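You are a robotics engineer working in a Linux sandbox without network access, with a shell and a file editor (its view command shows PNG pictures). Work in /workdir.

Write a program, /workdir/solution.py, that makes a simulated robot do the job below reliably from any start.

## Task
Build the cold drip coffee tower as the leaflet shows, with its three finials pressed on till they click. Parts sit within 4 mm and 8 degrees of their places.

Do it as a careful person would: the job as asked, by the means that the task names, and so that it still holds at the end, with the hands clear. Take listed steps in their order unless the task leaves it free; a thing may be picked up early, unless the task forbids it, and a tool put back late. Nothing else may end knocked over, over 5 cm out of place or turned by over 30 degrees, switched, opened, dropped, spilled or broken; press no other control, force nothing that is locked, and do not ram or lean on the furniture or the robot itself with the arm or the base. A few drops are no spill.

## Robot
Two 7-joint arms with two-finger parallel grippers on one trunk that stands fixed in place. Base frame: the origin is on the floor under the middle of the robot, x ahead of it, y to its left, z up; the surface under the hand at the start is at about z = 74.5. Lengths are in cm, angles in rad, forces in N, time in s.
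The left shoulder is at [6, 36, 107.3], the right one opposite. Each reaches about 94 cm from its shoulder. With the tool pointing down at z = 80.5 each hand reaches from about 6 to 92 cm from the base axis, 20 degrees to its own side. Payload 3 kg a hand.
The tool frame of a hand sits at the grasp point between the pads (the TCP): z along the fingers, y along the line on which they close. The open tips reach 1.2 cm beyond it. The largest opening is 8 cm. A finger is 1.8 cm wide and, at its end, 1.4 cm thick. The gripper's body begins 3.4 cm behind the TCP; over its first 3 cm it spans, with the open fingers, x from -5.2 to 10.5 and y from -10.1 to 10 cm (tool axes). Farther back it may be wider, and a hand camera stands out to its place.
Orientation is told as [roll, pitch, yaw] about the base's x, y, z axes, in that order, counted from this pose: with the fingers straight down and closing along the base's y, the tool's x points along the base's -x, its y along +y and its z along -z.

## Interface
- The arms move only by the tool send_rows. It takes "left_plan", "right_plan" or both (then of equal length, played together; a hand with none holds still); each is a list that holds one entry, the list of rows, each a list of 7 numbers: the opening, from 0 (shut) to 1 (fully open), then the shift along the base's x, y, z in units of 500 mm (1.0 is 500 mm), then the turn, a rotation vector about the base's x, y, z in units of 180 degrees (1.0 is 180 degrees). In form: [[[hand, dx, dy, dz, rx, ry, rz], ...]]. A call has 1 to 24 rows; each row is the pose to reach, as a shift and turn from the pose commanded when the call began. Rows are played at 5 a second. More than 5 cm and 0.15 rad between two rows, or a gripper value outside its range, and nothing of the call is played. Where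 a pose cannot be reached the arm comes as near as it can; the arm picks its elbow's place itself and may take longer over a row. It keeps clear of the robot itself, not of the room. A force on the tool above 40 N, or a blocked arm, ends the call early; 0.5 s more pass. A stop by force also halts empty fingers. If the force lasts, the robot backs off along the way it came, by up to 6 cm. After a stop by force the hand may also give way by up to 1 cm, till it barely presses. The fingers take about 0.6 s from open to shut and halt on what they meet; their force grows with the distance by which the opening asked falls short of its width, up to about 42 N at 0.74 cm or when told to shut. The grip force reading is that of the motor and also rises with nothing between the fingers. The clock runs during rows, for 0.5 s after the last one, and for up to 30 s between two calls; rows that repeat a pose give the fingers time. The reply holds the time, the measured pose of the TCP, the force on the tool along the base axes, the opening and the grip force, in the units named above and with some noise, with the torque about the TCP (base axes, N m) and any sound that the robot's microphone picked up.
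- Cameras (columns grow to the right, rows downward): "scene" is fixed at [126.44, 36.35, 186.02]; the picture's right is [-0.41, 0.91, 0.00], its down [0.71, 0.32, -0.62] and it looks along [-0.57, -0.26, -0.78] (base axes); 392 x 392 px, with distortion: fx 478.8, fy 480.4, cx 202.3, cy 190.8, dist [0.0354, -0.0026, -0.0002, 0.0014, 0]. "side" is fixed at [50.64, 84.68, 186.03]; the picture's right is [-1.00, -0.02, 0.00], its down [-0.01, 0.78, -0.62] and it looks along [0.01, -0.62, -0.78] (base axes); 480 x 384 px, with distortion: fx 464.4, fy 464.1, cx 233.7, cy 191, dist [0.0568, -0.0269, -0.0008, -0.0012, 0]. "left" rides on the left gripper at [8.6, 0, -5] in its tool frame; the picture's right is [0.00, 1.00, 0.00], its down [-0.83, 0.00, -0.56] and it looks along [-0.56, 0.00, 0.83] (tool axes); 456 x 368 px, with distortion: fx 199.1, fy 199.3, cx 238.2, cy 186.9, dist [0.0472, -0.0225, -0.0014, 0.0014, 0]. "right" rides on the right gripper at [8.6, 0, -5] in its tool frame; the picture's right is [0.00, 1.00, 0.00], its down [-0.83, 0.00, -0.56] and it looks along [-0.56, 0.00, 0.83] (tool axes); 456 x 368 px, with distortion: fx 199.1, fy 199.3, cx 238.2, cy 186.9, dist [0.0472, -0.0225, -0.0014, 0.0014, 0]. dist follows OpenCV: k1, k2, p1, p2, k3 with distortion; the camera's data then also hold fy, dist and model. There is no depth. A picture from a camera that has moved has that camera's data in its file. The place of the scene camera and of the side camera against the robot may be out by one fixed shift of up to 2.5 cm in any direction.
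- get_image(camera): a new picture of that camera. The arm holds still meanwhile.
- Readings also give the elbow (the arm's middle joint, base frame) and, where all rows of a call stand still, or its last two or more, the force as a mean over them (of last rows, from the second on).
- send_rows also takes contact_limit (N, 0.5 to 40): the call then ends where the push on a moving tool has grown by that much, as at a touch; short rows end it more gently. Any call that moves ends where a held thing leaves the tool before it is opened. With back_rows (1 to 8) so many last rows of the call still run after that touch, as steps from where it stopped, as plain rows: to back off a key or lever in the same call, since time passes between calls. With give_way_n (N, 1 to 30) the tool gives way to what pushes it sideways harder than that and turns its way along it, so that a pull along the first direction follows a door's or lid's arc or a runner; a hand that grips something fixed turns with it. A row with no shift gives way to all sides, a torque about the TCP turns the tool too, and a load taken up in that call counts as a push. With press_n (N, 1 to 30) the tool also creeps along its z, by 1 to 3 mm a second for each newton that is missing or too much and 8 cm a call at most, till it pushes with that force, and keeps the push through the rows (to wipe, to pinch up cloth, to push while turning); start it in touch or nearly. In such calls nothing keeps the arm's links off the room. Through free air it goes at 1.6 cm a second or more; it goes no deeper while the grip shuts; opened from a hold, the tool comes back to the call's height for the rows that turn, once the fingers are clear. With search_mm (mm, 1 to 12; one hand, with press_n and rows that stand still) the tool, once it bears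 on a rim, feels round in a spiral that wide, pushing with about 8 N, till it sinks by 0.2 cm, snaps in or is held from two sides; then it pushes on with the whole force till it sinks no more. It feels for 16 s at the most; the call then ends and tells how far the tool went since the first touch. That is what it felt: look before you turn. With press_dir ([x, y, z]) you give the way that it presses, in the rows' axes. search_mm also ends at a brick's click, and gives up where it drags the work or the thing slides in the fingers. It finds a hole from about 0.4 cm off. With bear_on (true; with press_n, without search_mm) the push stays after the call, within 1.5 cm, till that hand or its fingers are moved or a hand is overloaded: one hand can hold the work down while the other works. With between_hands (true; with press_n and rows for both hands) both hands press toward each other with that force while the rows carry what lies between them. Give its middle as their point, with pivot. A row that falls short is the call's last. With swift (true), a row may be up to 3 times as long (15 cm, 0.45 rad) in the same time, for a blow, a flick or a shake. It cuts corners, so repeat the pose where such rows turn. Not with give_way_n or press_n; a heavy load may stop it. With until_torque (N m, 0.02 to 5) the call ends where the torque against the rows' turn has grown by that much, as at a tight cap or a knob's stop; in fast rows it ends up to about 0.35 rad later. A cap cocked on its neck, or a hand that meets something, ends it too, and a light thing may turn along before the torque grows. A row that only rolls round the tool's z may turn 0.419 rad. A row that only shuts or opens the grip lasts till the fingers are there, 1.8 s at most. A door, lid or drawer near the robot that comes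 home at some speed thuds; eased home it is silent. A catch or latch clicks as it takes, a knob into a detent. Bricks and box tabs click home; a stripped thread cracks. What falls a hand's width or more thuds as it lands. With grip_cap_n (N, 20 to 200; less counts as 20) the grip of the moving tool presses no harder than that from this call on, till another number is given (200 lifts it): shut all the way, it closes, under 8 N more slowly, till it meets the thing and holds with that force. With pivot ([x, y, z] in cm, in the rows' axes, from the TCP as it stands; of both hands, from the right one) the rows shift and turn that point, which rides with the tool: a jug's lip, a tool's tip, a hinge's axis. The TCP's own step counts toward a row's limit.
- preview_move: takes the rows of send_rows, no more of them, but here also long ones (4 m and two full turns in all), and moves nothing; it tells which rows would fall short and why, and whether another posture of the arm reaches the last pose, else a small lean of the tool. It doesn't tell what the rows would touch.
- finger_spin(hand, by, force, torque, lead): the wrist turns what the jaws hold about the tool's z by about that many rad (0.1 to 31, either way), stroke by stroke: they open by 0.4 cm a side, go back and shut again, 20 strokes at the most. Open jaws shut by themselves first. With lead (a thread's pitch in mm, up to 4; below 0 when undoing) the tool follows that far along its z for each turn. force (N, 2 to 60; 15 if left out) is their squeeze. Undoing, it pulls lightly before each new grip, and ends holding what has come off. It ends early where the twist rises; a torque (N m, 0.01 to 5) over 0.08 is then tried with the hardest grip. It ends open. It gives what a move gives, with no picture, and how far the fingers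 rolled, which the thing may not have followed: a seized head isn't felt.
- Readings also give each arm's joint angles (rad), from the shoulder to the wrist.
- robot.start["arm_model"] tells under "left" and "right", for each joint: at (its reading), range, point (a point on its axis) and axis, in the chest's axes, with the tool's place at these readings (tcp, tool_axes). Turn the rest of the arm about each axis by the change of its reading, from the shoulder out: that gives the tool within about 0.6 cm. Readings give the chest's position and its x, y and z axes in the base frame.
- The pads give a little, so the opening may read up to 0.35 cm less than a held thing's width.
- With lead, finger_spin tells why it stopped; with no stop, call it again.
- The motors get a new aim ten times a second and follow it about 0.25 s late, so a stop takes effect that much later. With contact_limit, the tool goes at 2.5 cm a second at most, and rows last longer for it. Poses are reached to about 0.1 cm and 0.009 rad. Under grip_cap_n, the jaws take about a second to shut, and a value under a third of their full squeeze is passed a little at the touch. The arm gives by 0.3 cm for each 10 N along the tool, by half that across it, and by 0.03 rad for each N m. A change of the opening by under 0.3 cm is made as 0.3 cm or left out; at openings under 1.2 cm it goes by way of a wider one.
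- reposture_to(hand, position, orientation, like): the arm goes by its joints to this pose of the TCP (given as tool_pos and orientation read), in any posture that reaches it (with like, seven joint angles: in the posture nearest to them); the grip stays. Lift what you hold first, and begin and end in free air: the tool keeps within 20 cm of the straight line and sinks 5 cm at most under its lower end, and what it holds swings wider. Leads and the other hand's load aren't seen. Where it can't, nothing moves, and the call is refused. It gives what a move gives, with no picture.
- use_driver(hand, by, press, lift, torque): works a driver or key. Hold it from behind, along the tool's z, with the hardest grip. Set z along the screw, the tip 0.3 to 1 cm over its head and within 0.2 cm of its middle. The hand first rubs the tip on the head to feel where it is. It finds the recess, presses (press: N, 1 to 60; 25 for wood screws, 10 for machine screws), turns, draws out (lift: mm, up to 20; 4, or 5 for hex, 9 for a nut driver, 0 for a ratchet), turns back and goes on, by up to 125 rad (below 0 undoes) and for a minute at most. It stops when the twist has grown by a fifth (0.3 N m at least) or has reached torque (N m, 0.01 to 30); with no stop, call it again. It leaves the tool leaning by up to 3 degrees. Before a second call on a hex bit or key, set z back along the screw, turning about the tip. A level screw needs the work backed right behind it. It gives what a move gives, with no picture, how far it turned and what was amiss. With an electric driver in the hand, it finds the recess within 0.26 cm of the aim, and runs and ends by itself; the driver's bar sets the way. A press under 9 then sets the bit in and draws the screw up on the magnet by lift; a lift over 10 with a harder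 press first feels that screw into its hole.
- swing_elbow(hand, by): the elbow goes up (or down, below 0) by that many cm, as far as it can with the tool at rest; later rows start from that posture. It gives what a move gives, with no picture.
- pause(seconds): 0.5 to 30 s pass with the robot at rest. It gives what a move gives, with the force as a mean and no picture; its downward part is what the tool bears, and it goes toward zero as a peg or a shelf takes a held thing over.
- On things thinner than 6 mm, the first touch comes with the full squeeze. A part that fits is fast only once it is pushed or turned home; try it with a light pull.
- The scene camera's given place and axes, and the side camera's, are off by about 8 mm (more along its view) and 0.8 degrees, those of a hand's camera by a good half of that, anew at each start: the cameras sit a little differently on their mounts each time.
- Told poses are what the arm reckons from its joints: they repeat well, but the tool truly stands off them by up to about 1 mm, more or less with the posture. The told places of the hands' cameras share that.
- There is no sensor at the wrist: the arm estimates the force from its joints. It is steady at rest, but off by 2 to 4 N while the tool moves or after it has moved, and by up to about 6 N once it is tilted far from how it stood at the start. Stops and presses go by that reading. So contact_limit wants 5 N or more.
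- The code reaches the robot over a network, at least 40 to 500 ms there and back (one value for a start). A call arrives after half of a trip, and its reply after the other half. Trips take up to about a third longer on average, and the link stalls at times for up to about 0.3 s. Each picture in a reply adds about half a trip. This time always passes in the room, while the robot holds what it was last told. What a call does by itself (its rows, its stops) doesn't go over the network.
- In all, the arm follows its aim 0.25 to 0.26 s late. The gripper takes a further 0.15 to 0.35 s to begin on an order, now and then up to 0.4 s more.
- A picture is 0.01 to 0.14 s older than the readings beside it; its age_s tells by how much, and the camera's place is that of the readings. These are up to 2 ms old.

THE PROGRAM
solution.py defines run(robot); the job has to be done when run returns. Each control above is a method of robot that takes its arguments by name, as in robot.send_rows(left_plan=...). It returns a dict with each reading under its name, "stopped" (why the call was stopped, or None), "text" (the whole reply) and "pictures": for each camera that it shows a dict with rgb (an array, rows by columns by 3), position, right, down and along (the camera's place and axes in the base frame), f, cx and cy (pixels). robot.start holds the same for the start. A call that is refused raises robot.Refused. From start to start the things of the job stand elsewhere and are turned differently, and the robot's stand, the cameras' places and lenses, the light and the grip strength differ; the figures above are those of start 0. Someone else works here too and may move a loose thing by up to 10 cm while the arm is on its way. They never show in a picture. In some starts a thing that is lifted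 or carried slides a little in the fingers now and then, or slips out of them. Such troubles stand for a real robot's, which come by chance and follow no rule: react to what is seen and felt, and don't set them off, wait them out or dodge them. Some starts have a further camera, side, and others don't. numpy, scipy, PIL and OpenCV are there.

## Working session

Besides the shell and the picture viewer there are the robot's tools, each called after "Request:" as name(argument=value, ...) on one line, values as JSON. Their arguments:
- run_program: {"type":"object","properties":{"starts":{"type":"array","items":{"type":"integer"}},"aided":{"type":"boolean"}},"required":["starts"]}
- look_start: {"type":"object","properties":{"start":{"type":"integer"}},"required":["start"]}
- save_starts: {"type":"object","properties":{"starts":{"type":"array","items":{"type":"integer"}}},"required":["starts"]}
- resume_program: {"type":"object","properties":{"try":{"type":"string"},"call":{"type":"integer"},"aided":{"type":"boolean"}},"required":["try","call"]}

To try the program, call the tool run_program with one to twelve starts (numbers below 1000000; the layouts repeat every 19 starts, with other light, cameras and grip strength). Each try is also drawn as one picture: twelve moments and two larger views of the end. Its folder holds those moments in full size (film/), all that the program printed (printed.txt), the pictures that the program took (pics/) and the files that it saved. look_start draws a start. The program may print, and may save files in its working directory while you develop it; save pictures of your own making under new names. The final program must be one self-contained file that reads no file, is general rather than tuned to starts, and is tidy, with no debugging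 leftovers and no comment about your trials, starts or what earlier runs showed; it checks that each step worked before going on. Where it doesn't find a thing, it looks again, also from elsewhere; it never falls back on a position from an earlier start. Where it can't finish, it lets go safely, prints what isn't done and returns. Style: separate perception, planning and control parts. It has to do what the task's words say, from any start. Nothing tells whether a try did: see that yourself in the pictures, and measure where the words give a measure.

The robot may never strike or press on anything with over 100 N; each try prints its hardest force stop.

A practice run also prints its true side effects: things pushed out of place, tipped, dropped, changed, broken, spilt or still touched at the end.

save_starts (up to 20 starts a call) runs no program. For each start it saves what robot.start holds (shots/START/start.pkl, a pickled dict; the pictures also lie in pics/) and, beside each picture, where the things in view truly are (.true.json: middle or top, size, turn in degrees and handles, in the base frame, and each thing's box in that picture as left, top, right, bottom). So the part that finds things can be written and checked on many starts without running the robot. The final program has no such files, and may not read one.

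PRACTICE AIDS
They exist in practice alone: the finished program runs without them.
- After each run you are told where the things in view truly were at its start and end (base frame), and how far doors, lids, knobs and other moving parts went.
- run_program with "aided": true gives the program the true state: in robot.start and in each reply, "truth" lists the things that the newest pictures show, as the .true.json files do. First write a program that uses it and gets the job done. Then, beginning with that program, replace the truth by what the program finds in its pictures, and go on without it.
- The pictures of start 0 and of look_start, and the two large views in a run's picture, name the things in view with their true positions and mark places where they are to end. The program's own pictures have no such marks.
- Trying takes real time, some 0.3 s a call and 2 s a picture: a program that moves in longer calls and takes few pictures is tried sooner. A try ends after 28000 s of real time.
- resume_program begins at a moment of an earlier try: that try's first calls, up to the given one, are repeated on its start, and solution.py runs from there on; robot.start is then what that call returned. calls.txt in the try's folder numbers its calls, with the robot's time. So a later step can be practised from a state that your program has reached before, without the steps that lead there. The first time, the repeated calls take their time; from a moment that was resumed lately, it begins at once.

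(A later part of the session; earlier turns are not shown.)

```bash
cd /workdir && cat src/a_head.py src/b_kit.py
```

```text
"""Builds the cold drip coffee tower with two arms and the cameras on their hands.

Lengths are in cm, angles in rad, forces in N. A pose is a 4 x 4 matrix in the
robot's base frame. The z axis of a part is its axis of revolution and its origin
is the end that is lowest in the finished tower.

The file has five sections: geometry, the kit, perception, planning and control.
"""
import contextlib
import functools
import heapq
import itertools
from dataclasses import dataclass, field, replace

import cv2
import numpy as np
from scipy import ndimage
from scipy.spatial.transform import Rotation

# ======================================================================================
# Geometry
# ======================================================================================

EX, EY, UP = np.eye(3)
TOOL_DOWN = np.diag([-1.0, 1.0, -1.0])


def unit(v):
    v = np.asarray(v, float)
    return v / np.maximum(np.linalg.norm(v, axis=-1, keepdims=True), 1e-12)


def turn(rotvec):
    return Rotation.from_rotvec(rotvec).as_matrix()


def rotvec(axes):
    return Rotation.from_matrix(axes).as_rotvec()


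def make_pose(position=(0, 0, 0), axes=np.eye(3)):
    position, axes = np.asarray(position, float), np.asarray(axes, float)
    pose = np.zeros(np.broadcast_shapes(position.shape[:-1], axes.shape[:-2]) + (4, 4))
    pose[..., :3, :3], pose[..., :3, 3], pose[..., 3, 3] = axes, position, 1
    return pose


def inverse(pose):
    back = np.swapaxes(pose[..., :3, :3], -1, -2)
    return make_pose(-(back @ pose[..., :3, 3:])[..., 0], back)


def shifted(pose, shift):
    return make_pose(pose[..., :3, 3] + shift, pose[..., :3, :3])


def to_world(pose, points):
    return points @ np.swapaxes(pose[..., :3, :3], -1, -2) + pose[..., None, :3, 3]


def to_local(pose, points):
    return (points - pose[:3, 3]) @ pose[:3, :3]


def heading(angle):
    return np.stack([np.cos(angle), np.sin(angle), np.zeros_like(angle, float)], -1)


def swing(start, end):
    """The shortest rotation that takes one direction into another."""
    cross = np.cross(start, end)
    sine = np.linalg.norm(cross, axis=-1, keepdims=True)
    cosine = np.sum(start * end, -1, keepdims=True)
    return turn(np.where(sine > 1e-9, unit(cross), EX) * np.arctan2(sine, cosine))


def angle_between(a, b):
    return np.arccos(np.clip(np.sum(a * b, -1), -1, 1))


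def tool_axes(yaw, pitch=0.0):
    """The fingers point down, pitched so that the camera looks more steeply, then yawed."""
    return turn(UP * yaw) @ turn(EY * pitch) @ TOOL_DOWN


def spun(angles):
    """Poses that turn about their own z axis."""
    return make_pose(axes=turn(np.multiply.outer(angles, UP)))


def lattice(*ranges):
    return np.stack(np.meshgrid(*ranges, indexing="ij"), -1)


# ======================================================================================
# The kit
# ======================================================================================

TABLE, MAT, BOARD, DARK, LIGHT, BRASS, GLASS, WHITE, SHADE = range(9)
LOOKS_LIKE = {BOARD: [BOARD, DARK], DARK: [DARK, BOARD], LIGHT: [LIGHT, DARK], BRASS: [BRASS, LIGHT, DARK, WHITE],
              GLASS: [GLASS, WHITE], WHITE: [WHITE, GLASS], SHADE: [DARK]}
PIN_CIRCLE = 6.2
PIN_PLACES = PIN_CIRCLE * heading(np.radians([0.0, 120.0, 240.0]))


class Solid:
    """A solid of revolution from its outline: rows of radius, height and the colour up to the next row."""

    STEP, MARGIN = 0.05, 4.0

    def __init__(self, outline, offset=(0, 0, 0)):
        self.corners = np.array(outline, float)[:, :2]
        self.colours = np.array(outline)[:, 2].astype(int)
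        self.offset = np.array(offset, float)
        self.sides = np.roll(self.corners, -1, 0) - self.corners
        self.normals = unit(self.sides[:, ::-1] * [1, -1])
        self.real = (self.corners[:, 0] > 0) | (self.sides[:, 0] > 0)
        self.low = np.array([0, self.corners[:, 1].min() - self.MARGIN])
        self.high = self.corners.max(0) + self.MARGIN
        grid = lattice(*[np.arange(a, b + self.STEP, self.STEP) for a, b in zip(self.low, self.high)])
        distance, inside = np.full(grid.shape[:2], np.inf), np.zeros(grid.shape[:2], bool)
        for start, side in zip(self.corners[self.real], self.sides[self.real]):
            along = np.clip((grid - start) @ side / (side @ side), 0, 1)
            distance = np.minimum(distance, np.linalg.norm(grid - start - along[..., None] * side, axis=-1))
            if side[1]:
                share = (grid[..., 1] + 1e-4 - start[1]) / side[1]
                inside ^= (share >= 0) & (share < 1) & (grid[..., 0] < start[0] + share * side[0])
        self.field = np.where(inside, -distance, distance).astype(np.float32)

    def distance(self, points):
        """Signed distance to the surface."""
        local = points - self.offset.astype(points.dtype)
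        row = np.hypot(local[..., 0], local[..., 1]) / self.STEP
        column = (local[..., 2] - float(self.low[1])) / self.STEP
        rows, columns = self.field.shape
        near_row, near_column = np.minimum(row, rows - 1), np.clip(column, 0, columns - 1)
        beyond = self.STEP * np.hypot(row - near_row, column - near_column)
        return self.field[(near_row + 0.5).astype(int), (near_column + 0.5).astype(int)] + beyond

    def surface(self, spacing):
        """Points spread over the surface, with their normals, colours and areas."""
        points, normals, colours, areas = [], [], [], []
        for k in np.flatnonzero(self.real):
            count = max(1, round(np.linalg.norm(self.sides[k]) / spacing))
            for j in range(count):
                radius, height = self.corners[k] + self.sides[k] * (j + 0.5) / count
                around = max(3, round(2 * np.pi * radius / spacing))
                out = heading((np.arange(around) + 0.5 * j) * 2 * np.pi / around)
                points.append(self.offset + radius * out + height * UP)
                normals.append(self.normals[k, 0] * out + self.normals[k, 1] * UP)
                colours.append(np.full(around, self.colours[k]))
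                areas.append(np.full(around, 2 * np.pi * radius * np.linalg.norm(self.sides[k]) / count / around))
        return [np.concatenate(values) for values in (points, normals, colours, areas)]


@dataclass(eq=False)
class Kind:
    """What all parts of one sort have in common."""
    name: str
    solids: list
    rings: tuple = ()  # further circles that show as edges: radius, height, x, y
    grips: tuple = ()  # where the jaws may close across the axis: height and width
    keyed: bool = False  # whether its turn about its own axis matters

    def __post_init__(self):
        self.radius = self.solids[0].corners[:, 0].max()
        self.height = max(solid.corners[:, 1].max() for solid in self.solids)
        self.middle = UP * self.height / 2
        self.reach = float(np.hypot(self.radius, self.height / 2))
        spacing = np.clip(self.radius / 4, 0.45, 1.3)
        self.skin, self.normals, self.colours, _ = map(np.concatenate, zip(*[s.surface(spacing) for s in self.solids]))
        self.colour = int(np.bincount(self.colours)[:SHADE].argmax())

    def rest_height(self, axes):
        """How high the middle is when the part lies on a flat top with its axis along these directions."""
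        radius, height = (self.solids[0].corners - [0, self.height / 2]).T
        rise = axes[..., 2:]
        return (radius * np.sqrt(np.maximum(1 - rise ** 2, 0)) - height * rise).max(-1)

    def distance(self, points):
        return np.min([solid.distance(points) for solid in self.solids], 0)


def post_kind(name, body, length, colour):
    outline = [(0, 0, BRASS), (0.98, 0, BRASS), (0.98, 1.65, colour), (0.98, body, colour), (0.48, body, BRASS),
               (0.48, length - 0.2, BRASS), (0.32, length, BRASS), (0, length, BRASS)]
    return Kind(name, [Solid(outline)], grips=((body - 0.6, 2.0), (body - 1.6, 2.0), (body / 2, 2.0)))


def vessel_kind(name, nozzle, shoulder, radius, length):
    """A glass with a nozzle and a neck below its shoulder, and a brass band round its mouth."""
    outline = [*nozzle, (1.65, shoulder - 1.1, GLASS), (1.65, shoulder, GLASS), (radius - 0.2, shoulder, GLASS),
               (radius, shoulder + 0.22, GLASS), (radius, length - 0.3, BRASS), (radius, length, BRASS),
               (radius - 0.23, length, BRASS), (radius - 0.23, length - 0.3, GLASS), (0, length - 0.3, GLASS)]
    return Kind(name, [Solid(outline)], grips=((length - 1.6, 2 * radius), (length - 2.8, 2 * radius)))


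BASE = Kind("base", [
    Solid([(0, 0, SHADE), (8.8, 0, BOARD), (8.8, 1.85, BOARD), (8.45, 2.2, BOARD), (0, 2.2, BOARD)]),
    Solid([(3.22, 2.2, BRASS), (3.67, 2.2, BRASS), (3.67, 2.7, BRASS), (3.22, 2.7, BRASS)]),
    *[Solid([(0, 2.2, BRASS), (0.48, 2.2, BRASS), (0.48, 3.5, BRASS), (0.32, 3.7, BRASS), (0, 3.7, BRASS)], place)
      for place in PIN_PLACES],
], keyed=True)
DECK = Kind("deck", [Solid([(2.02, 0, BOARD), (7.67, 0, BOARD), (7.67, 0.65, BOARD), (7.55, 0.8, BOARD),
                            (2.02, 0.8, BOARD)])], rings=tuple((0.53, 0.8, x, y) for x, y, _ in PIN_PLACES), keyed=True)
SHORT_POST = post_kind("short post", 10.5, 12.7, DARK)
LONG_POST = post_kind("long post", 12.2, 13.9, LIGHT)
CARAFE = Kind("carafe", [Solid([
    (0, 0, GLASS), (2.8, 0, GLASS), (3.0, 0.2, GLASS), (3.0, 4.92, GLASS), (2.34, 6.45, BOARD), (2.34, 7.11, BOARD),
    (2.16, 7.11, GLASS), (2.32, 7.6, GLASS), (2.08, 7.6, GLASS), (1.93, 7.25, BOARD), (1.93, 6.6, GLASS),
    (0, 6.6, GLASS)])], grips=((4.6, 6.0), (3.6, 6.0)))
GROUNDS_GLASS = vessel_kind("grounds glass", [(0, 0, WHITE), (0.35, 0, WHITE), (0.35, 0.7, WHITE), (1.4, 1.3, GLASS)],
                            2.6, 2.8, 8.9)
FLASK = vessel_kind("flask", [(0, 0, BRASS), (0.2, 0, BRASS), (0.2, 0.8, BRASS), (0.57, 1.0, BRASS),
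                              (0.57, 2.35, BRASS), (1.3, 2.7, GLASS)], 4.0, 3.0, 11.9)
STONE = Kind("filter stone", [Solid([
    (0, 0, WHITE), (2.15, 0, WHITE), (2.35, 0.33, WHITE), (2.27, 0.5, WHITE), (0.2, 0.5, GLASS), (0.2, 6.1, GLASS),
    (0.7, 6.1, GLASS), (0.7, 7.0, GLASS), (0.5, 7.2, GLASS), (0, 7.2, GLASS)])], grips=((7.25, 1.4), (6.7, 1.4)))
LID = Kind("lid", [Solid([
    (0, 0, BOARD), (2.4, 0, BOARD), (2.7, 0.3, BOARD), (2.7, 0.8, BOARD), (3.08, 0.8, BOARD), (3.08, 1.18, BOARD),
    (2.9, 1.38, BOARD), (0.88, 1.38, BOARD), (0.88, 2.66, BOARD), (0.6, 3.0, BOARD), (0, 3.0, BOARD)])],
    grips=((2.75, 1.76),))
FINIAL = Kind("finial", [Solid([
    (0, 0, DARK), (0.52, 0, BRASS), (0.98, 0, BRASS), (0.98, 1.27, BRASS), (0.85, 1.55, BRASS), (0.67, 1.79, BRASS),
    (0.33, 2.01, BRASS), (0, 2.1, BRASS)])], grips=((1.4, 2.0), (1.15, 2.0)))
HOLDER = Kind("holder", [Solid([(1.9, 0, LIGHT), (2.7, 0, LIGHT), (2.7, 3.5, LIGHT), (1.9, 3.5, SHADE)])])
PEG = Kind("peg", [Solid([(0, 0, LIGHT), (0.45, 0, LIGHT), (0.45, 1.2, LIGHT), (0, 1.2, LIGHT)])])


@dataclass(eq=False)
class Part:
    kind: Kind
    pose: np.ndarray
    score: float = 0.0  # how well the pictures bore this pose out, 0 to 1

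    @property
    def axis(self):
        return self.pose[:3, 2]

    @property
    def centre(self):
        return self.pose[:3, 3] + self.axis * self.kind.height / 2

    @property
    def reach(self):
        return self.kind.reach

    def skin(self, count=40):
        """About so many points on the surface."""
        return to_world(self.pose, self.kind.skin[::1 + len(self.kind.skin) // count])

    def distance(self, points):
        return self.kind.distance(to_local(self.pose.astype(points.dtype), points))

    def patches(self):
        """Groups of points on the surface, each with the materials that may show within it."""
        skin = to_world(self.pose, self.kind.skin + 0.2 * self.kind.normals)
        return [(skin[self.kind.colours == colour], LOOKS_LIKE[colour]) for colour in np.unique(self.kind.colours)]


class Prism:
    """A convex section in the local x-z plane, drawn out along y to both sides."""

    def __init__(self, pose, section, half_width):
        self.pose, self.half_width = pose, half_width
        self.section = np.array(section, np.float32)
        self.normals = unit((np.roll(self.section, -1, 0) - self.section)[:, ::-1] * [1, -1]).astype(np.float32)
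        middle = (self.section.min(0) + self.section.max(0)) / 2
        self.centre = to_world(pose, np.array([[middle[0], 0, middle[1]]]))[0]
        self.reach = np.hypot(np.linalg.norm(self.section - middle, axis=1).max(), half_width)

    def distance(self, points):
        local = to_local(self.pose.astype(points.dtype), points)
        faces = (local[..., ::2] @ self.normals.T - (self.section * self.normals).sum(1)).max(-1)
        return np.maximum(faces, np.abs(local[..., 1]) - self.half_width)

    def patches(self):
        corners = [(x, side * self.half_width, z) for x, z in self.section for side in (-1, 1)]
        return [(to_world(self.pose, np.array(corners)), list(range(BOARD, SHADE)))]


def haze(centre, reach, top):
    """The space up to some height, and to some reach round a place."""
    section = [(-reach, -30), (reach, -30), (reach, 0), (-reach, 0)]
    return Prism(make_pose([centre[0], centre[1], top]), section, reach)


MAT_HEIGHT = 1.0
BATTEN_SECTION, BATTEN_PLACES = [(-4.1, 0), (4.1, 0), (4.1, 1.2), (-4.1, 1.2)], (-3.5 * EY, 3.5 * EY)
LEAFLET_SECTION = [(-0.3, 0), (19.3, 0), (19.3, 1), (16.5, 27.2), (14.7, 27.2), (-0.3, 1)]
LEAFLET_HALF_WIDTH = 21.0


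@dataclass
class Bench:
    """What is known of the table and of all that stands on it."""
    height: float
    outline: np.ndarray = None
    bare: np.ndarray = None  # places where the table or a mat was seen to be empty
    mats: list = field(default_factory=list)
    stands: list = field(default_factory=list)  # the pegs and battens on which posts and decks come
    hazes: list = field(default_factory=list)  # spaces anywhere within which a part may be
    fixtures: list = field(default_factory=list)
    parts: list = field(default_factory=list)

    def things(self, *without):
        return [thing for thing in self.fixtures + self.parts if not any(thing is other for other in without)]

    def obstacles(self, *without):
        return self.mats + self.stands + self.hazes + self.things(*without)

    def floor(self, points):
        """The height of the table or the mat under these points."""
        level = points * [1, 1, 0] + UP * (self.height + MAT_HEIGHT / 2)
        on_mats = sum((mat.distance(level) < 0 for mat in self.mats), np.zeros(level.shape[:-1]))
        return self.height + MAT_HEIGHT * (on_mats > 0)

    def inset(self, points):
        """How far within the table's edge these points lie."""
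        inward = unit((np.roll(self.outline, -1, 0) - self.outline)[:, ::-1] * [-1, 1])
        return (points[..., :2] @ inward.T - (self.outline * inward).sum(1)).min(-1)


@dataclass(eq=False)
class Seat:
    """A place in the tower."""
    kind: Kind
    place: np.ndarray  # of the part's origin, in the frame of the base
    entry: float = 0.0  # how far the part goes down from where it may first touch
    supports: tuple = ()  # the seats of the parts that guide it
    part: Part = None
    pressed: bool = False


class Tower:
    """The seats in the steps of the leaflet, and the parts that sit in them."""

    def __init__(self, base):
        self.foot = Seat(BASE, 0 * UP, part=base)
        carafe = Seat(CARAFE, 2.2 * UP, 0.5, (self.foot,))
        short_posts = [Seat(SHORT_POST, place + 2.2 * UP, 1.5, (self.foot,)) for place in PIN_PLACES]
        lower_deck = Seat(DECK, 12.7 * UP, 2.2, short_posts)
        glass = Seat(GROUNDS_GLASS, 10.9 * UP, 2.6, (lower_deck,))
        stone = Seat(STONE, 13.9 * UP, 5.9, (glass,))
        long_posts = [Seat(LONG_POST, post.place + 11.3 * UP, 1.4, (post,)) for post in short_posts]
        upper_deck = Seat(DECK, 25.7 * UP, 1.7, long_posts)
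        finials = [Seat(FINIAL, post.place + 13.15 * UP, 0.75, (post,)) for post in long_posts]
        flask = Seat(FLASK, 22.5 * UP, 4.0, (upper_deck,))
        lid = Seat(LID, 33.5 * UP, 0.8, (flask,))
        self.steps = [[carafe], short_posts, [lower_deck], [glass], [stone], long_posts, [upper_deck], finials,
                      [flask], [lid]]
        self.seats = [self.foot, *itertools.chain(*self.steps)]

    def parts(self):
        return [seat.part for seat in self.seats if seat.part]

    def ideal(self, seat):
        return self.foot.part.pose @ make_pose(seat.place)

    def goal(self, seat):
        """Where a part belongs, given how the parts that guide it sit."""
        guides = [other for other in seat.supports if other.part]
        offsets = [other.part.pose[:3, 3] - self.ideal(other)[:3, 3] for other in guides] or [0 * UP]
        return shifted(self.ideal(seat), np.mean(offsets, 0) * [1, 1, 0])

    def distance(self, points):
        """How far these points lie from the tower's axis."""
        return np.linalg.norm((points - self.foot.part.centre)[..., :2], axis=-1)
```

```bash
cd /workdir && cat src/h_kin.py src/i_clear.py src/k_arm.py
```

```text
# ======================================================================================
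# Planning
# ======================================================================================

# ---- Kinematics ----------------------------------------------------------------------

EASY_POSTURE = np.array([0.2, 0.0, 0.0, 2.1, 0.0, 1.15, -0.8])


class Chain:
    """The joints of one arm. All methods work on many postures at once."""

    def __init__(self, model, chest):
        self.zero = np.array(model["at"], float)
        self.limits = np.array(model["range"], float).T + [[0.06], [-0.06]]
        self.limits[0, 3] = 0.62  # the controller treats a straighter elbow as stretched
        self.points = to_world(chest, np.array(model["point"], float))
        self.axes = unit(model["axis"]) @ chest[:3, :3].T
        self.tool = chest @ make_pose(model["tcp"], Rotation.from_matrix(np.transpose(model["tool_axes"])).as_matrix())
        self.crosses = np.cross(np.eye(3), self.axes[:, None])
        self.shoulder = self.points[1]
        self.mirror = np.sign((self.points[3] - self.points[4]) @ self.axes[4])  # the arms are mirror images

    def forward(self, joints):
        """The points and axes of the joints, and the tool's pose."""
        angles = (joints - self.zero)[..., None, None]
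        turns = np.eye(3) + np.sin(angles) * self.crosses + (1 - np.cos(angles)) * (self.crosses @ self.crosses)
        links = make_pose(self.points - (turns @ self.points[..., None])[..., 0], turns)
        for k in range(1, 7):
            links[:, k] = links[:, k - 1] @ links[:, k]
        points = (links[..., :3, :3] @ self.points[..., None])[..., 0] + links[..., :3, 3]
        return points, (links[..., :3, :3] @ self.axes[..., None])[..., 0], links[:, 6] @ self.tool

    def solve(self, targets, joints, steps, ease=0.0):
        """Postures that reach the targets from the given ones, and whether they do."""
        for step in range(steps + 1):
            points, axes, tools = self.forward(joints)
            error = np.c_[(targets[:, :3, 3] - tools[:, :3, 3]) / 30,
                          rotvec(targets[:, :3, :3] @ tools[:, :3, :3].transpose(0, 2, 1))]
            if step == steps:
                return joints, np.linalg.norm(error, axis=1) < 0.012
            columns = np.concatenate([np.cross(axes, tools[:, None, :3, 3] - points) / 30, axes], 2)
            drift = (ease if step < steps - 3 else 0) * (EASY_POSTURE - joints) * [0.15, 0, 1, 0, 0.1, 0, 0]
            error = error - (columns * drift[..., None]).sum(1)
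            change = drift + (columns @ np.linalg.solve(columns.transpose(0, 2, 1) @ columns + 2e-3 * np.eye(6), error[..., None]))[..., 0]
            joints = np.clip(joints + change / np.maximum(1, np.abs(change).max(1, keepdims=True) / 0.5), *self.limits)

    def reach(self, targets):
        """Postures with the elbow up for targets anywhere, and whether they get there."""
        joints = np.tile(EASY_POSTURE, (len(targets), 1))
        _, axes, tools = self.forward(joints[:1])
        bearings = [np.arctan2(*(poses[:, 1::-1, 3] - self.shoulder[1::-1]).T) for poses in (targets, tools)]
        joints[:, 0] += (bearings[0] - bearings[1]) * axes[0, 0, 2]
        _, axes, tools = self.forward(joints)
        joints[:, 6] += twist_between(tools, targets) * np.sign(axes[0, 6] @ tools[0, :3, 2])
        return self.solve(targets, np.clip(joints, *self.limits), 14, ease=0.4)

    def follow(self, paths, joints):
        """The postures along paths of equal length, and whether each path can be followed."""
        track, able = [np.tile(joints, (len(paths), 1))], np.ones(len(paths), bool)
        for poses in paths.transpose(1, 0, 2, 3):
            joints, reached = self.solve(poses, track[-1], 3)
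            able &= reached
            track.append(joints)
        return np.stack(track[1:], 1), able

    def strain(self, joints):
        """How near the postures come to a joint's limit, a stretched arm or a straight wrist."""
        margin = np.minimum(joints - self.limits[0], self.limits[1] - joints)
        excess = np.concatenate([1 - margin / 0.35, (1.2 - joints[..., 3:4]) / 0.5, 1 - joints[..., 5:6] / 0.5,
                                 np.abs(joints[..., 4:5]) - 1.2], -1)
        return (np.maximum(excess, 0) ** 2).sum(-1)


def twist_between(start, end):
    """The turn about the tool's z that is left when its z has been swung from one pose to the other."""
    swung = swing(start[..., :3, 2], end[..., :3, 2]) @ start[..., :3, :3]
    return np.arctan2((swung[..., 1] * end[..., :3, 0]).sum(-1), (swung[..., 0] * end[..., :3, 0]).sum(-1))


def path_through(start, end, corners=(), laps=0, count=None, stride=4.0):
    """Poses along straight lines through the corners; the tool turns between the first corner and the last."""
    points = np.array([start[:3, 3], *corners, end[:3, 3]])
    twist = twist_between(start, end) + 2 * np.pi * laps
    lean = rotvec(swing(start[:3, 2], end[:3, 2]))
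    lengths = np.r_[0, np.cumsum(np.linalg.norm(np.diff(points, axis=0), axis=1) + 1e-3)]
    turned = np.interp(lengths, lengths[[1, -2] if len(corners) else [0, -1]], [0, 1])
    efforts = np.maximum(np.diff(lengths) / stride, np.diff(turned) * (abs(twist) + np.linalg.norm(lean)) / 0.13)
    marks = np.r_[0, np.cumsum(np.ceil(efforts))]
    rows = np.linspace(0, marks[-1], (count or int(marks[-1])) + 1)[1:]
    shares = np.interp(rows, marks, turned)[:, None]
    positions = np.stack([np.interp(rows, marks, points[:, k]) for k in range(3)], 1)
    return make_pose(positions, turn(shares * lean) @ start[:3, :3] @ turn(shares * twist * UP))


# ---- Keeping clear -------------------------------------------------------------------

FAR = 3.0  # gaps wider than this are all the same


def spheres(xs, ys, depths, radius):
    """A block of spheres in the tool's frame: x, y, z and radius. Depths count back from the TCP."""
    return lattice(xs, ys, -np.array(depths), [radius]).reshape(-1, 4)


HAND_BODY = np.concatenate([
    spheres([-1.0, 1.0], np.linspace(-9.3, 9.3, 12), [4.4], 1.35),  # palm
    spheres([-1.1, 1.1], np.linspace(-8.3, 8.3, 6), [7.8], 2.6),
    spheres([0.0], [-8.5, 8.5], [11.0], 3.6),  # cable
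    spheres([-3.9], [-2.4, 0, 2.4], [5.4, 7.0], 1.8),  # box opposite the camera
    spheres([9.0], [-0.9, 0.9], [6.5], 2.5),  # camera
    spheres([5.5], [0.0], [8.2], 2.0),
    spheres([0.0], [0.0], [12.5, 15.5], 5.0),  # flange
    spheres([0.0], [-5.5, 5.5], [13.0], 4.3),
    spheres([0.0], [0.0], [20.7], 6.5),
])


# The forearm bulges to one side of the wrist: how far back, how far aside, radius.
FOREARM = np.array([(0, 0, 7), (0, 7.5, 7), (8, 6.5, 7), (16, 3, 7.5), (25, 0, 7.5)])


def finger_spheres(gap):
    return np.concatenate([block for side in (-1, 1) for block in (
        spheres([-0.7, 0, 0.7], side * (gap / 2 + np.array([0.2, 1.25])), [-1.0, -0.3, 0.4], 0.3),
        spheres([0.0], side * (gap / 2 + np.array([0.95, 1.3])), [1.3], 0.95),
        spheres([0.0], side * (gap / 2 + np.array([0.95, 1.8])), [2.6], 0.95))])


def hand_spheres(gap, load=None):
    """The hand at an opening, and the part in it."""
    blocks = [HAND_BODY, finger_spheres(gap)]
    if load:
        blocks.append(np.pad(load.skin(90), ((0, 0), (0, 1))))
    return np.concatenate(blocks)


def gaps_to(points, radii, things, table_z):
    """For each set of spheres, its gap to the table and to each thing."""
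    points, radii = points.astype(np.float32), np.asarray(radii, np.float32)
    low, high = (points - radii[:, None]).min(1), (points + radii[:, None]).max(1)
    gaps = np.full((len(points), 1 + len(things)), FAR)
    gaps[:, 0] = low[:, 2] - table_z
    for k, thing in enumerate(things, 1):
        near = np.linalg.norm(np.clip(thing.centre, low, high) - thing.centre, axis=1) < thing.reach + FAR
        if near.any():
            gaps[near, k] = (thing.distance(points[near]) - radii).min(1)
    return np.minimum(gaps, FAR)


def hand_gaps(tools, hand, things, table_z):
    return gaps_to(to_world(tools, hand[:, :3]), hand[:, 3], things, table_z)


def arm_gaps(chain, joints, things, table_z):
    """How far the forearm stays from all things, and from the robot's own trunk."""
    points, axes, _ = chain.forward(joints)
    forearm = points[:, 4:5] + chain.mirror * (FOREARM[:, :1] * axes[:, 4:5] - FOREARM[:, 1:2] * axes[:, 5:6])
    forearm = np.concatenate([forearm, points[:, 3:4]], 1)
    trunk = np.hypot(np.maximum(points[:, 4, 0] - 8, 0), np.maximum(np.abs(points[:, 4, 1]) - 12, 0)) - 10
    return np.minimum(gaps_to(forearm, np.r_[FOREARM[:, 2], 8], things, table_z).min(1), trunk)


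def posture_costs(chain, tools, things, table_z):
    """How awkward it is for an arm to reach each pose; infinite where it can't."""
    if not len(tools):
        return np.zeros(0)
    joints, able = chain.reach(tools)
    gaps = arm_gaps(chain, joints, things, table_z)
    across = np.maximum(0, -np.sign(chain.shoulder[1]) * tools[:, 1, 3])
    costs = 1.5 * chain.strain(joints) + 2 * np.exp(-gaps) + 0.06 * across + 0.03 * (joints[:, 6] - EASY_POSTURE[6]) ** 2
    return np.where(able & (gaps > 0) & (across < 22), costs, np.inf)


# ---- Paths ---------------------------------------------------------------------------

RISES = (0, 4, 9, 15, 22, 31)
CEILING = 134.0


def path_shapes(start, end, home):
    """Corners for paths that go up, across and down, straight or bent towards the arm's home."""
    for up, down in itertools.product(RISES, RISES):
        first, last = start + up * UP, end + down * UP
        slope = abs(first[2] - last[2])
        if max(first[2], last[2]) < max(CEILING, start[2] + 1, end[2] + 1) and (slope < 7 or 0 in (up, down) or up == 4):
            yield [first, last]
            if np.linalg.norm((first - last)[:2]) > 15:
                middle = 0.35 * (first + last) + 0.3 * home
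                yield [first, np.r_[middle[:2], max(first[2], last[2])], last]


def routes(chain, joints, start, end, hand, things, table_z, then=None):
    """Paths that keep the hand and the arm clear and from which the arm can go on, the best first."""
    home = chain.shoulder * [0, 0.7, 1] + 45 * EX
    twist = twist_between(start, end)
    shapes = [(corners, laps) for corners in path_shapes(start[:3, 3], end[:3, 3], home)
              for laps in ((0, -np.sign(twist)) if abs(twist) > 0.5 else (0,))]
    rough = np.array([path_through(start, end, corners, laps, 20) for corners, laps in shapes])
    onward = path_through(end, end if then is None else then, count=2)
    tracks, able = chain.follow(np.concatenate([rough, np.broadcast_to(onward, (len(rough), 2, 4, 4))], 1), joints)
    leeway = min(0.0, arm_gaps(chain, joints[None], things, table_z)[0] - 0.5)
    able &= arm_gaps(chain, tracks.reshape(-1, 7), things, table_z).reshape(len(rough), -1).min(1) > leeway
    strains = chain.strain(tracks)
    paths = {k: path_through(start, end, *shapes[k]) for k in np.flatnonzero(able)}
    queue = sorted((len(path) + 5 * strains[k].max() + 10 * strains[k, -1], k, False) for k, path in paths.items())
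    at_ends = hand_gaps(np.array([start, end]), hand, things, table_z)
    while queue:
        cost, k, rated = heapq.heappop(queue)
        if rated:
            yield paths[k]
            continue
        dense = path_through(start, end, *shapes[k], 2 * len(paths[k]))
        gaps = hand_gaps(dense, hand, things, table_z)
        away = [np.linalg.norm(dense[:, :3, 3] - pose[:3, 3], axis=1)[:, None] for pose in (start, end)]
        wanted = np.minimum(FAR, np.minimum(at_ends[0] + 0.25 * away[0], at_ends[1] + 0.25 * away[1]))
        if (gaps > np.minimum(wanted - 0.4, 0.4)).all():
            heapq.heappush(queue, (cost + 4 * (np.maximum(wanted - gaps, 0).max(1) ** 2).sum(), k, True))


# ---- Places to look from ---------------------------------------------------------------

def viewpoints(chain, axes, targets, hand, load, bench, count, earlier=()):
    """Tool poses with these axes from which the camera sees the targets well and from different sides,
    and what they are worth together."""
    camera, centre = axes @ CAMERA_IN_TOOL[:3, :3], targets.mean(0)
    rays = unit(lattice(np.linspace(-0.6, 0.6, 5), [-0.6, -0.35, -0.1, 0.12], [1.0]).reshape(-1, 3)) @ camera.T
    eyes = (centre - np.multiply.outer([12.0, 15, 18, 22, 26, 31, 37], rays)).reshape(-1, 3)
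    tools = make_pose(eyes - axes @ CAMERA_IN_TOOL[:3, 3], axes)
    free = hand_gaps(tools, hand, bench.obstacles(), bench.height).min(1) > 2
    eyes, tools = eyes[free], tools[free]
    costs = posture_costs(chain, tools, bench.obstacles(), bench.height)
    values = np.zeros(len(eyes))
    for k in np.flatnonzero(costs < 6):
        local = (targets - eyes[k]) @ camera
        across, down = local[:, :2].T / np.maximum(local[:, 2], 0.1)
        screens = bench.things() + ([Part(load.kind, tools[k] @ load.pose)] if load else [])
        shown = (np.abs(across) < 1.05) & (down > -0.86) & (down < 0.27) & ~hidden(targets, eyes[k], screens)
        values[k] = shown.mean() ** 1.5 / np.linalg.norm(eyes[k] - centre) / (1 + 0.2 * costs[k])
    chosen, used, worth = [], list(earlier), 0.0
    while len(chosen) < count and values.any():
        parallax = [angle_between(unit(eyes - centre), unit(eye - centre)) for eye in used]
        gains = values * np.min([np.full(len(eyes), 0.75)] + parallax, 0)
        best = np.argmax(gains)
        chosen.append(tools[best])
        used.append(eyes[best])
        values[best], worth = 0, worth + gains[best]
    return chosen, worth


# ======================================================================================
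# Control
# ======================================================================================

class Mishap(Exception):
    """Something went otherwise than planned; the step may be tried again."""


class Arm:
    """One arm with its gripper and its camera."""

    WIDEST, EMPTY = 8.0, 0.45

    def __init__(self, robot, side):
        self.robot, self.side, self.sign = robot, side, 1 if side == "left" else -1
        chest = make_pose(robot.start["chest position"], np.transpose(robot.start["chest axes"]))
        self.chain = Chain(robot.start["arm_model"][side], chest)
        self.mount = np.eye(4)  # how the camera sits against its told place
        self.offset = np.zeros(3)  # from the tool's reading to its place as the camera's data give it
        self.opening, self.snaps = 1.0, 0
        self.load = None  # the part in the hand, with its pose in the tool's frame
        self.trail = []  # the paths by which it came
        self.read(robot.start)

    def read(self, reply):
        axes = Rotation.from_euler("xyz", reply[f"{self.side}_orientation"]).as_matrix() @ TOOL_DOWN
        self.pose = make_pose(reply[f"{self.side}_tool_pos"] + self.offset, axes)
        self.joints = np.array(reply[f"{self.side}_joint angles"])
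        self.gap = reply[f"{self.side}_finger_gap"]
        self.snaps += any(line.startswith("heard") and ("snap" in line or "click" in line)
                          for line in reply["text"].splitlines())
        return reply["stopped"]

    def held(self):
        return Part(self.load.kind, self.pose @ self.load.pose)

    def rows(self, path, origin):
        """The rows for a path; their turns run on smoothly past half a turn."""
        turns = rotvec(path[:, :3, :3] @ origin[:3, :3].T)
        for k in range(1, len(turns)):
            same = turns[k] + 2 * np.pi * np.outer([0, -1, 1], unit(turns[k]))
            turns[k] = same[np.argmin(np.linalg.norm(same - turns[k - 1], axis=1))]
        return np.c_[np.full(len(path), self.opening), (path[:, :3, 3] - origin[:3, 3]) / 50, turns / np.pi]

    def send(self, rows, **options):
        """Plays rows and tells why they were stopped, if they were."""
        stopped = self.read(self.robot.send_rows(**{f"{self.side}_plan": [np.asarray(rows).tolist()]}, **options))
        if self.load and (self.gap < self.EMPTY or "left the tool" in (stopped or "")):
            raise Mishap(f"the {self.load.kind.name} slipped out of the {self.side} hand")
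        return stopped

    def stand(self, count=1, **options):
        return self.send([[self.opening, 0, 0, 0, 0, 0, 0]] * count, **options)

    def play(self, path, **options):
        origin = self.pose
        while len(path):
            rows = self.rows(path[:23], origin)
            steps = np.pi * np.linalg.norm(np.diff(rows[:, 4:], axis=0), axis=1)
            count = 1 + int(np.argmax(np.r_[(steps > 0.148) | (np.linalg.norm(rows[1:, 4:], axis=1) > 0.97), True]))
            stopped = self.send(np.r_[rows[:count], rows[count - 1:count]], **options)
            if stopped:
                return stopped
            origin, path = path[count - 1], path[count:]
        return None

    def go(self, pose, stride=4.0, **options):
        """Goes straight to a pose, by the stride in each row."""
        return self.play(path_through(self.pose, pose, stride=stride), **options)

    def is_at(self, pose, within=0.5):
        return (np.linalg.norm(self.pose[:3, 3] - pose[:3, 3]) < within
                and np.linalg.norm(rotvec(self.pose[:3, :3] @ pose[:3, :3].T)) < within / 10)

    def can_follow(self, path):
        few = path[np.unique(np.linspace(0, len(path) - 1, 24).round().astype(int))]
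        try:
            reply = self.robot.preview_move(**{f"{self.side}_plan": [self.rows(few, self.pose).tolist()]})
        except self.robot.Refused:
            return False
        return "fall short" not in reply["text"]

    def set_gap(self, gap):
        if self.opening != gap / self.WIDEST:
            self.opening = gap / self.WIDEST
            self.stand()

    def raise_elbow(self):
        """The elbow sags as the hand turns to and fro; this brings it back up while the tool stays."""
        easy, able = self.chain.solve(self.chain.forward(self.joints[None])[2], self.joints[None], 10, ease=0.4)
        high, now = self.chain.forward(np.r_[easy, [self.joints]])[0][:, 3, 2]
        if able[0] and high > now + 1.5:
            self.read(self.robot.swing_elbow(hand=self.side, by=float(high - now)))

    def reposture(self, pose):
        """Goes to a pose by the joints, into an easy posture."""
        orientation = Rotation.from_matrix(pose[:3, :3] @ TOOL_DOWN).as_euler("xyz")
        like = self.chain.reach(pose[None])[0][0]
        self.read(self.robot.reposture_to(hand=self.side, position=pose[:3, 3].tolist(),
                                          orientation=orientation.tolist(), like=like.tolist()))

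    def look(self):
        picture = self.robot.get_image(camera=self.side)["pictures"][self.side]
        view = View(picture, self.mount, self.gap, self.load)
        self.offset = self.offset + view.tool[:3, 3] - self.pose[:3, 3]
        self.pose = view.tool
        return view
```

```bash
cd /workdir && cat t24.py t25.py; cat devtail.py; cat lg.sh
```

```text
from t18 import *
n=int(sys.argv[1]);B,C,T,p,free=upto(n,m.FINIAL,0)
for q in [q for q in B.parts if q.kind is m.FINIAL and q is not p]: B.parts.remove(q)
c=T.foot.part.centre;print(n,c)
for r in(9.85,10.5,11.5,13):
    s=''
    for a in range(0,360,45):
        xy=c+r*m.heading(np.radians(a));xy[2]=B.floor(xy)+.98
        ax=m.heading(np.radians(a+90.));p.pose=m.pose_from(m.FINIAL,xy,ax)
        for sl in(0,.3):
            mv=m.Planner(p,free,T,B,C,[0,0],sl).as_ball()
            if np.isfinite(mv.cost):break
        s+=f' {a}:'+('----' if not np.isfinite(mv.cost) else f"{'LR'[mv.arm]}{mv.cost:.0f}/{np.degrees(m.angle_between(mv.take[:3,2],-m.UP)):.0f}"+'*'*(sl>0))
    print(r,s,flush=True)
from t18 import *
n=int(sys.argv[1]);B,C,T,p,free=upto(n,m.FINIAL,0)
for q in [q for q in B.parts if q.kind is m.FINIAL and q is not p]: B.parts.remove(q)
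c=T.foot.part.centre;th=B.obstacles(p);nm=['table']+[name(t) for t in th];hand=m.hand_spheres(4.)
for a in(90,135,180,225):
  xy=c+9.9*m.heading(np.radians(a));xy[2]=B.floor(xy)+.98
  for lean in(-30,-22,-15,-8,30,38,45,52,60):
    R=m.tool_axes(np.radians(a+(180 if lean<0 else 0)),np.radians(lean)); 
    t=m.make_pose(xy+.35*m.UP-.45*R[:,2],R); out=m.heading(np.radians(a))
    if -R[:,2]@out<0: R=m.tool_axes(np.radians(a+(180 if lean<0 else 0)),-np.radians(lean)); t=m.make_pose(xy+.35*m.UP-.45*R[:,2],R)
    g=m.hand_gaps(np.array([t,m.shifted(t,4*m.UP)]),hand,th,B.height)
    print(a,lean,'cam out' if R[:,0]@out>0 else 'cam in',[(nm[i],float(round(g[0,i],1))) for i in np.argsort(g[0])[:3]],'lift',nm[g[1].argmin()],round(g[1].min(),1),[(bool(k.reach(t[None])[1][0]),float(round(m.arm_gaps(k,k.reach(t[None])[0],th,B.height)[0],1))) for k in C])


# DEV ----------------------------------------------------------------------------------
import time as _t, pickle as _p, traceback as _tb, builtins as _b
np.set_printoptions(precision=2, suppress=True, linewidth=200)
_N={'drip tower base':BASE,'drip carafe':CARAFE,'short tower post':SHORT_POST,'long tower post':LONG_POST,'tower deck':DECK,'grounds glass':GROUNDS_GLASS,'filter stone':STONE,'water flask':FLASK,'flask lid':LID,'finial':FINIAL}
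_KN={v:k for k,v in list(globals().items()) if isinstance(v,Kind)}
_S=dict(truth=[],n=0,t=0,log=[],calls=0,f=None,b=None)
def _w(*a):
    print(f"{_S['t']:.0f}s c{_S['calls']} p{_S['n']}",*a,file=_S['f'],flush=True)
def _pk(p): return p and (_KN[p.kind],p.pose.copy(),p.score)
def _err(p):
    T=[t for t in _S['truth'] if _N.get(t['name']) is p.kind]
    if not T: return f'{p.centre} t{np.degrees(np.arccos(np.clip(p.axis[2],-1,1))):.0f} s{p.score:.2f} notruth'
    t=min(T,key=lambda t:np.linalg.norm(p.centre-t['centre']))
    s=f"{p.centre} err{p.centre-t['centre']} t{np.degrees(np.arccos(np.clip(p.axis[2],-1,1))):.1f}/{t['tilt']} s{p.score:.2f}"
    if p.kind.keyed: s+=f" dyaw{(np.degrees(np.arctan2(p.pose[1,0],p.pose[0,0]))-t['yaw']-90+60)%120-60:.1f}"
    return s
class _R:
    def __init__(s,r): s.r=r; s.start=r.start; s.Refused=r.Refused
    def __getattr__(s,k):
        def f(**kw):
            try: o=getattr(s.r,k)(**kw)
            except s.Refused as e: _w('REFUSED',k,e); raise
            _S['calls']+=1; _S['t']=o.get('time_s',_S['t'])
            if k=='get_image':
                t=o.get('truth') or []; _S['truth']=t['things'] if isinstance(t,dict) else t
                _S['pic']={a:b for a,b in o['pictures'][kw['camera']].items() if a!='rgb'}
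            ex=[x for x in o['text'].split('\n') if x and not x.startswith(('left_','right_','chest','time_s','left joints','right joints','stopped','every row','stops so far'))] if k!='get_image' else []
            if o['stopped'] or ex:
                side='left' if 'left_plan' in kw else 'right'
                _w('   ',k,(o['stopped'] or '')[:90],str(ex)[:230],o.get(side+'_tool_pos'),o.get(side+'_force'),o.get(side+'_finger_gap'))
            if k=='reposture_to': _w('REPOSTURE',kw['hand'])
            return o
        return f
def _hook(c,name,after=None,before=None):
    o=getattr(c,name) if isinstance(c,type) else c[name]
    def f(*a,**k):
        if before: before(*a,**k)
        r=o(*a,**k)
        if after: after(r,*a,**k)
        return r
    if isinstance(c,type): setattr(c,name,f)
    else: c[name]=f
def _look(v,arm):
    v.n=_S['n']; _S['n']+=1
    _S['log'].append(dict(ev='view',n=v.n,side=arm.side,pic=_S['pic'],mount=arm.mount,gap=arm.gap,load=_pk(arm.load),truth=_S['truth'],joints=arm.joints,call=_S['calls']))
def _ev(ev,views=(),**k):
    B=_S['b']; bench=B.bench
    _S['log'].append(dict(ev=ev,views=[v.n for v in views],parts=[_pk(p) for p in bench.parts],fix=[_pk(p) if isinstance(p,Part) else (p.pose,p.section,p.half_width) for p in bench.fixtures],
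        mats=[(p.pose,p.section,p.half_width) for p in bench.mats],outline=bench.outline,height=bench.height,bare=bench.bare if ev=='survey' else None,
        seats=[bench.parts.index(s.part) if s.part in bench.parts else None for s in B.tower.seats] if B.tower else None,**k))
def _held(arm): return Part(arm.load.kind,arm.pose@arm.load.pose,arm.load.score)
_hook(Arm,'look',_look)
_hook(Builder,'__init__',lambda r,b,robot:_S.update(b=b))
_hook(Builder,'survey',lambda r,b:(_ev('survey'),_w('survey',b.bench.height,[(p.kind.name[:5],round(p.score,2)) for p in b.bench.parts+b.bench.fixtures if isinstance(p,Part)])))
_hook(globals(),'find_again',before=lambda p,v,bench:_ev('inspect',v,part=bench.parts.index(p)),after=lambda r,p,v,bench:_w('inspect',p.kind.name,len(v),_err(r) if r else 'NONE','moved %.1f'%np.linalg.norm(r.centre-p.centre) if r else ''))
_hook(Builder,'confirm',before=lambda b,p,v:_ev('confirm',v,part=b.bench.parts.index(p)),after=lambda r,b,p,v:_w('  confirm',_err(p)))
_hook(Builder,'pick',before=lambda b,arm,p,mv,v:_w('PICK',p.kind.name,arm.side,'c%.1f'%mv.cost,'ball' if mv.as_ball else 'seat' if mv.seat else 'rest','lean %.0f'%np.degrees(angle_between(mv.take[:3,2],-UP)),'slant %.0f'%np.degrees(angle_between(mv.take[:3,2],-p.axis))),after=lambda r,b,arm,*a:_w('  gap',arm.gap,'q',arm.joints))
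_hook(Builder,'recover',before=lambda b:_p.dump(_S['log'],open('log.pkl','wb')))
_hook(globals(),'fit_tower',before=lambda t,g,v,b:_ev('tower',v,guides=[t.seats.index(s) for s in g]),after=lambda r,t,g,v,b:_w('  tower',r,'%.2f'%_S['tshare'],[_err(s.part) for s in g][:1]))
_hook(globals(),'fit_parts',after=lambda r,p,*a,**k:p[0].kind is BASE and _S.update(tshare=r[1]))
_hook(globals(),'find_tower',before=lambda t,v,b:_ev('findtower',v),after=lambda r,t,v,b:_w('FINDTOWER',r,_err(t.foot.part)))
_hook(globals(),'find_parts',before=lambda w,v,bench,known,lo,hi,**k:_S['b'].bench is bench and _ev('find',v,wanted={_KN[a]:b for a,b in w.items()},lo=lo,hi=hi))
def _play(r,arm,path,**k):
    if len(path)>3 and not r:
        q=arm.chain.follow(path[None],_S['q0'])[0][0,-1]; d=np.abs(q-arm.joints).max()
        _S['log'].append(dict(ev='play',side=arm.side,q0=_S['q0'],q1=arm.joints,path=path.astype('f4')))
_hook(Arm,'play',before=lambda arm,path,**k:_S.update(q0=arm.joints),after=_play)
def _elb(r,arm):
    if np.abs(arm.joints-_S['qe']).max()>1e-9: _w('  elbow',_S['qe'],arm.joints,arm.pose[:3,3]-_S['pe'])
_hook(Arm,'raise_elbow',before=lambda arm:_S.update(qe=arm.joints,pe=arm.pose[:3,3]),after=_elb)
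_hook(globals(),'fit_load',before=lambda l,v,th:_ev('load',v,load=_pk(l)),after=lambda r,l,v,th:_w('  load',r.pose[:3,3]-l.pose[:3,3],np.degrees(rotvec(r.pose[:3,:3]@l.pose[:3,:3].T)),'s%.2f'%r.score))
_hook(Builder,'sink',before=lambda b,arm,t:arm.load and _w('  over',_err(_held(arm)),'lean %.0f'%np.degrees(angle_between(arm.pose[:3,2],-UP))),after=lambda r,b,arm,t:_w('  left %.2f'%r))
_hook(globals(),'is_gone',after=lambda r,p,v,b:r and (_ev('gone',v,part=b.parts.index(p)),_w('GONE',p.kind.name,_err(p))))
_hook(Builder,'check_seat',before=lambda b,arm,p,s:_ev('seat',part=b.bench.parts.index(p),seat=b.tower.seats.index(s),first=_S['n']),after=lambda r,b,arm,p,s:_w('SEATED',p.kind.name,_err(p),'cpu %.0f'%_t.process_time()))
_hook(Builder,'put_by',after=lambda r,b,arm,g:_w('PUTBY',r.kind.name,r.centre,r.axis))
_hook(Builder,'search_near',after=lambda r,b,p:_w('search_near',p.kind.name,[_err(q) for q in b.known(p.kind)]))
_hook(Builder,'search_table',after=lambda r,b:(_ev('search'),_w('search_table',{k.name:len(b.known(k)) for k in CONTENTS if len(b.known(k))<CONTENTS[k]})))
_hook(Builder,'travel',after=lambda r,b,arm,end,then=None:r or _w('NOWAY',arm.side,arm.pose[:3,3],end[:3,3],end[:3,2],arm.joints))
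_hook(Builder,'retrace',after=lambda r,b,arm:_w('RETRACE',r))
_hook(Mishap,'__init__',lambda r,s,msg:_w('MISHAP',msg))
_run=run
def run(robot):
    _S['f']=open('dev.txt','w')
    try: _run(_R(robot))
    except Exception: _w(_tb.format_exc()); print(_tb.format_exc()[-600:])
    _w('END cpu %.0f'%_t.process_time()); _p.dump(_S['log'],open('log.pkl','wb'))
#!/bin/bash
# usage: lg.sh dir [grep pattern]
grep -v "as much as was asked" runs/$1/dev.txt | grep -v "send_rows  \['stops so far[^']*'\]" | sed 's/; the commanded pose is now the measured one//; s/stopped in row//' | grep -E "${2:-.}" | cut -c1-${3:-170}
```

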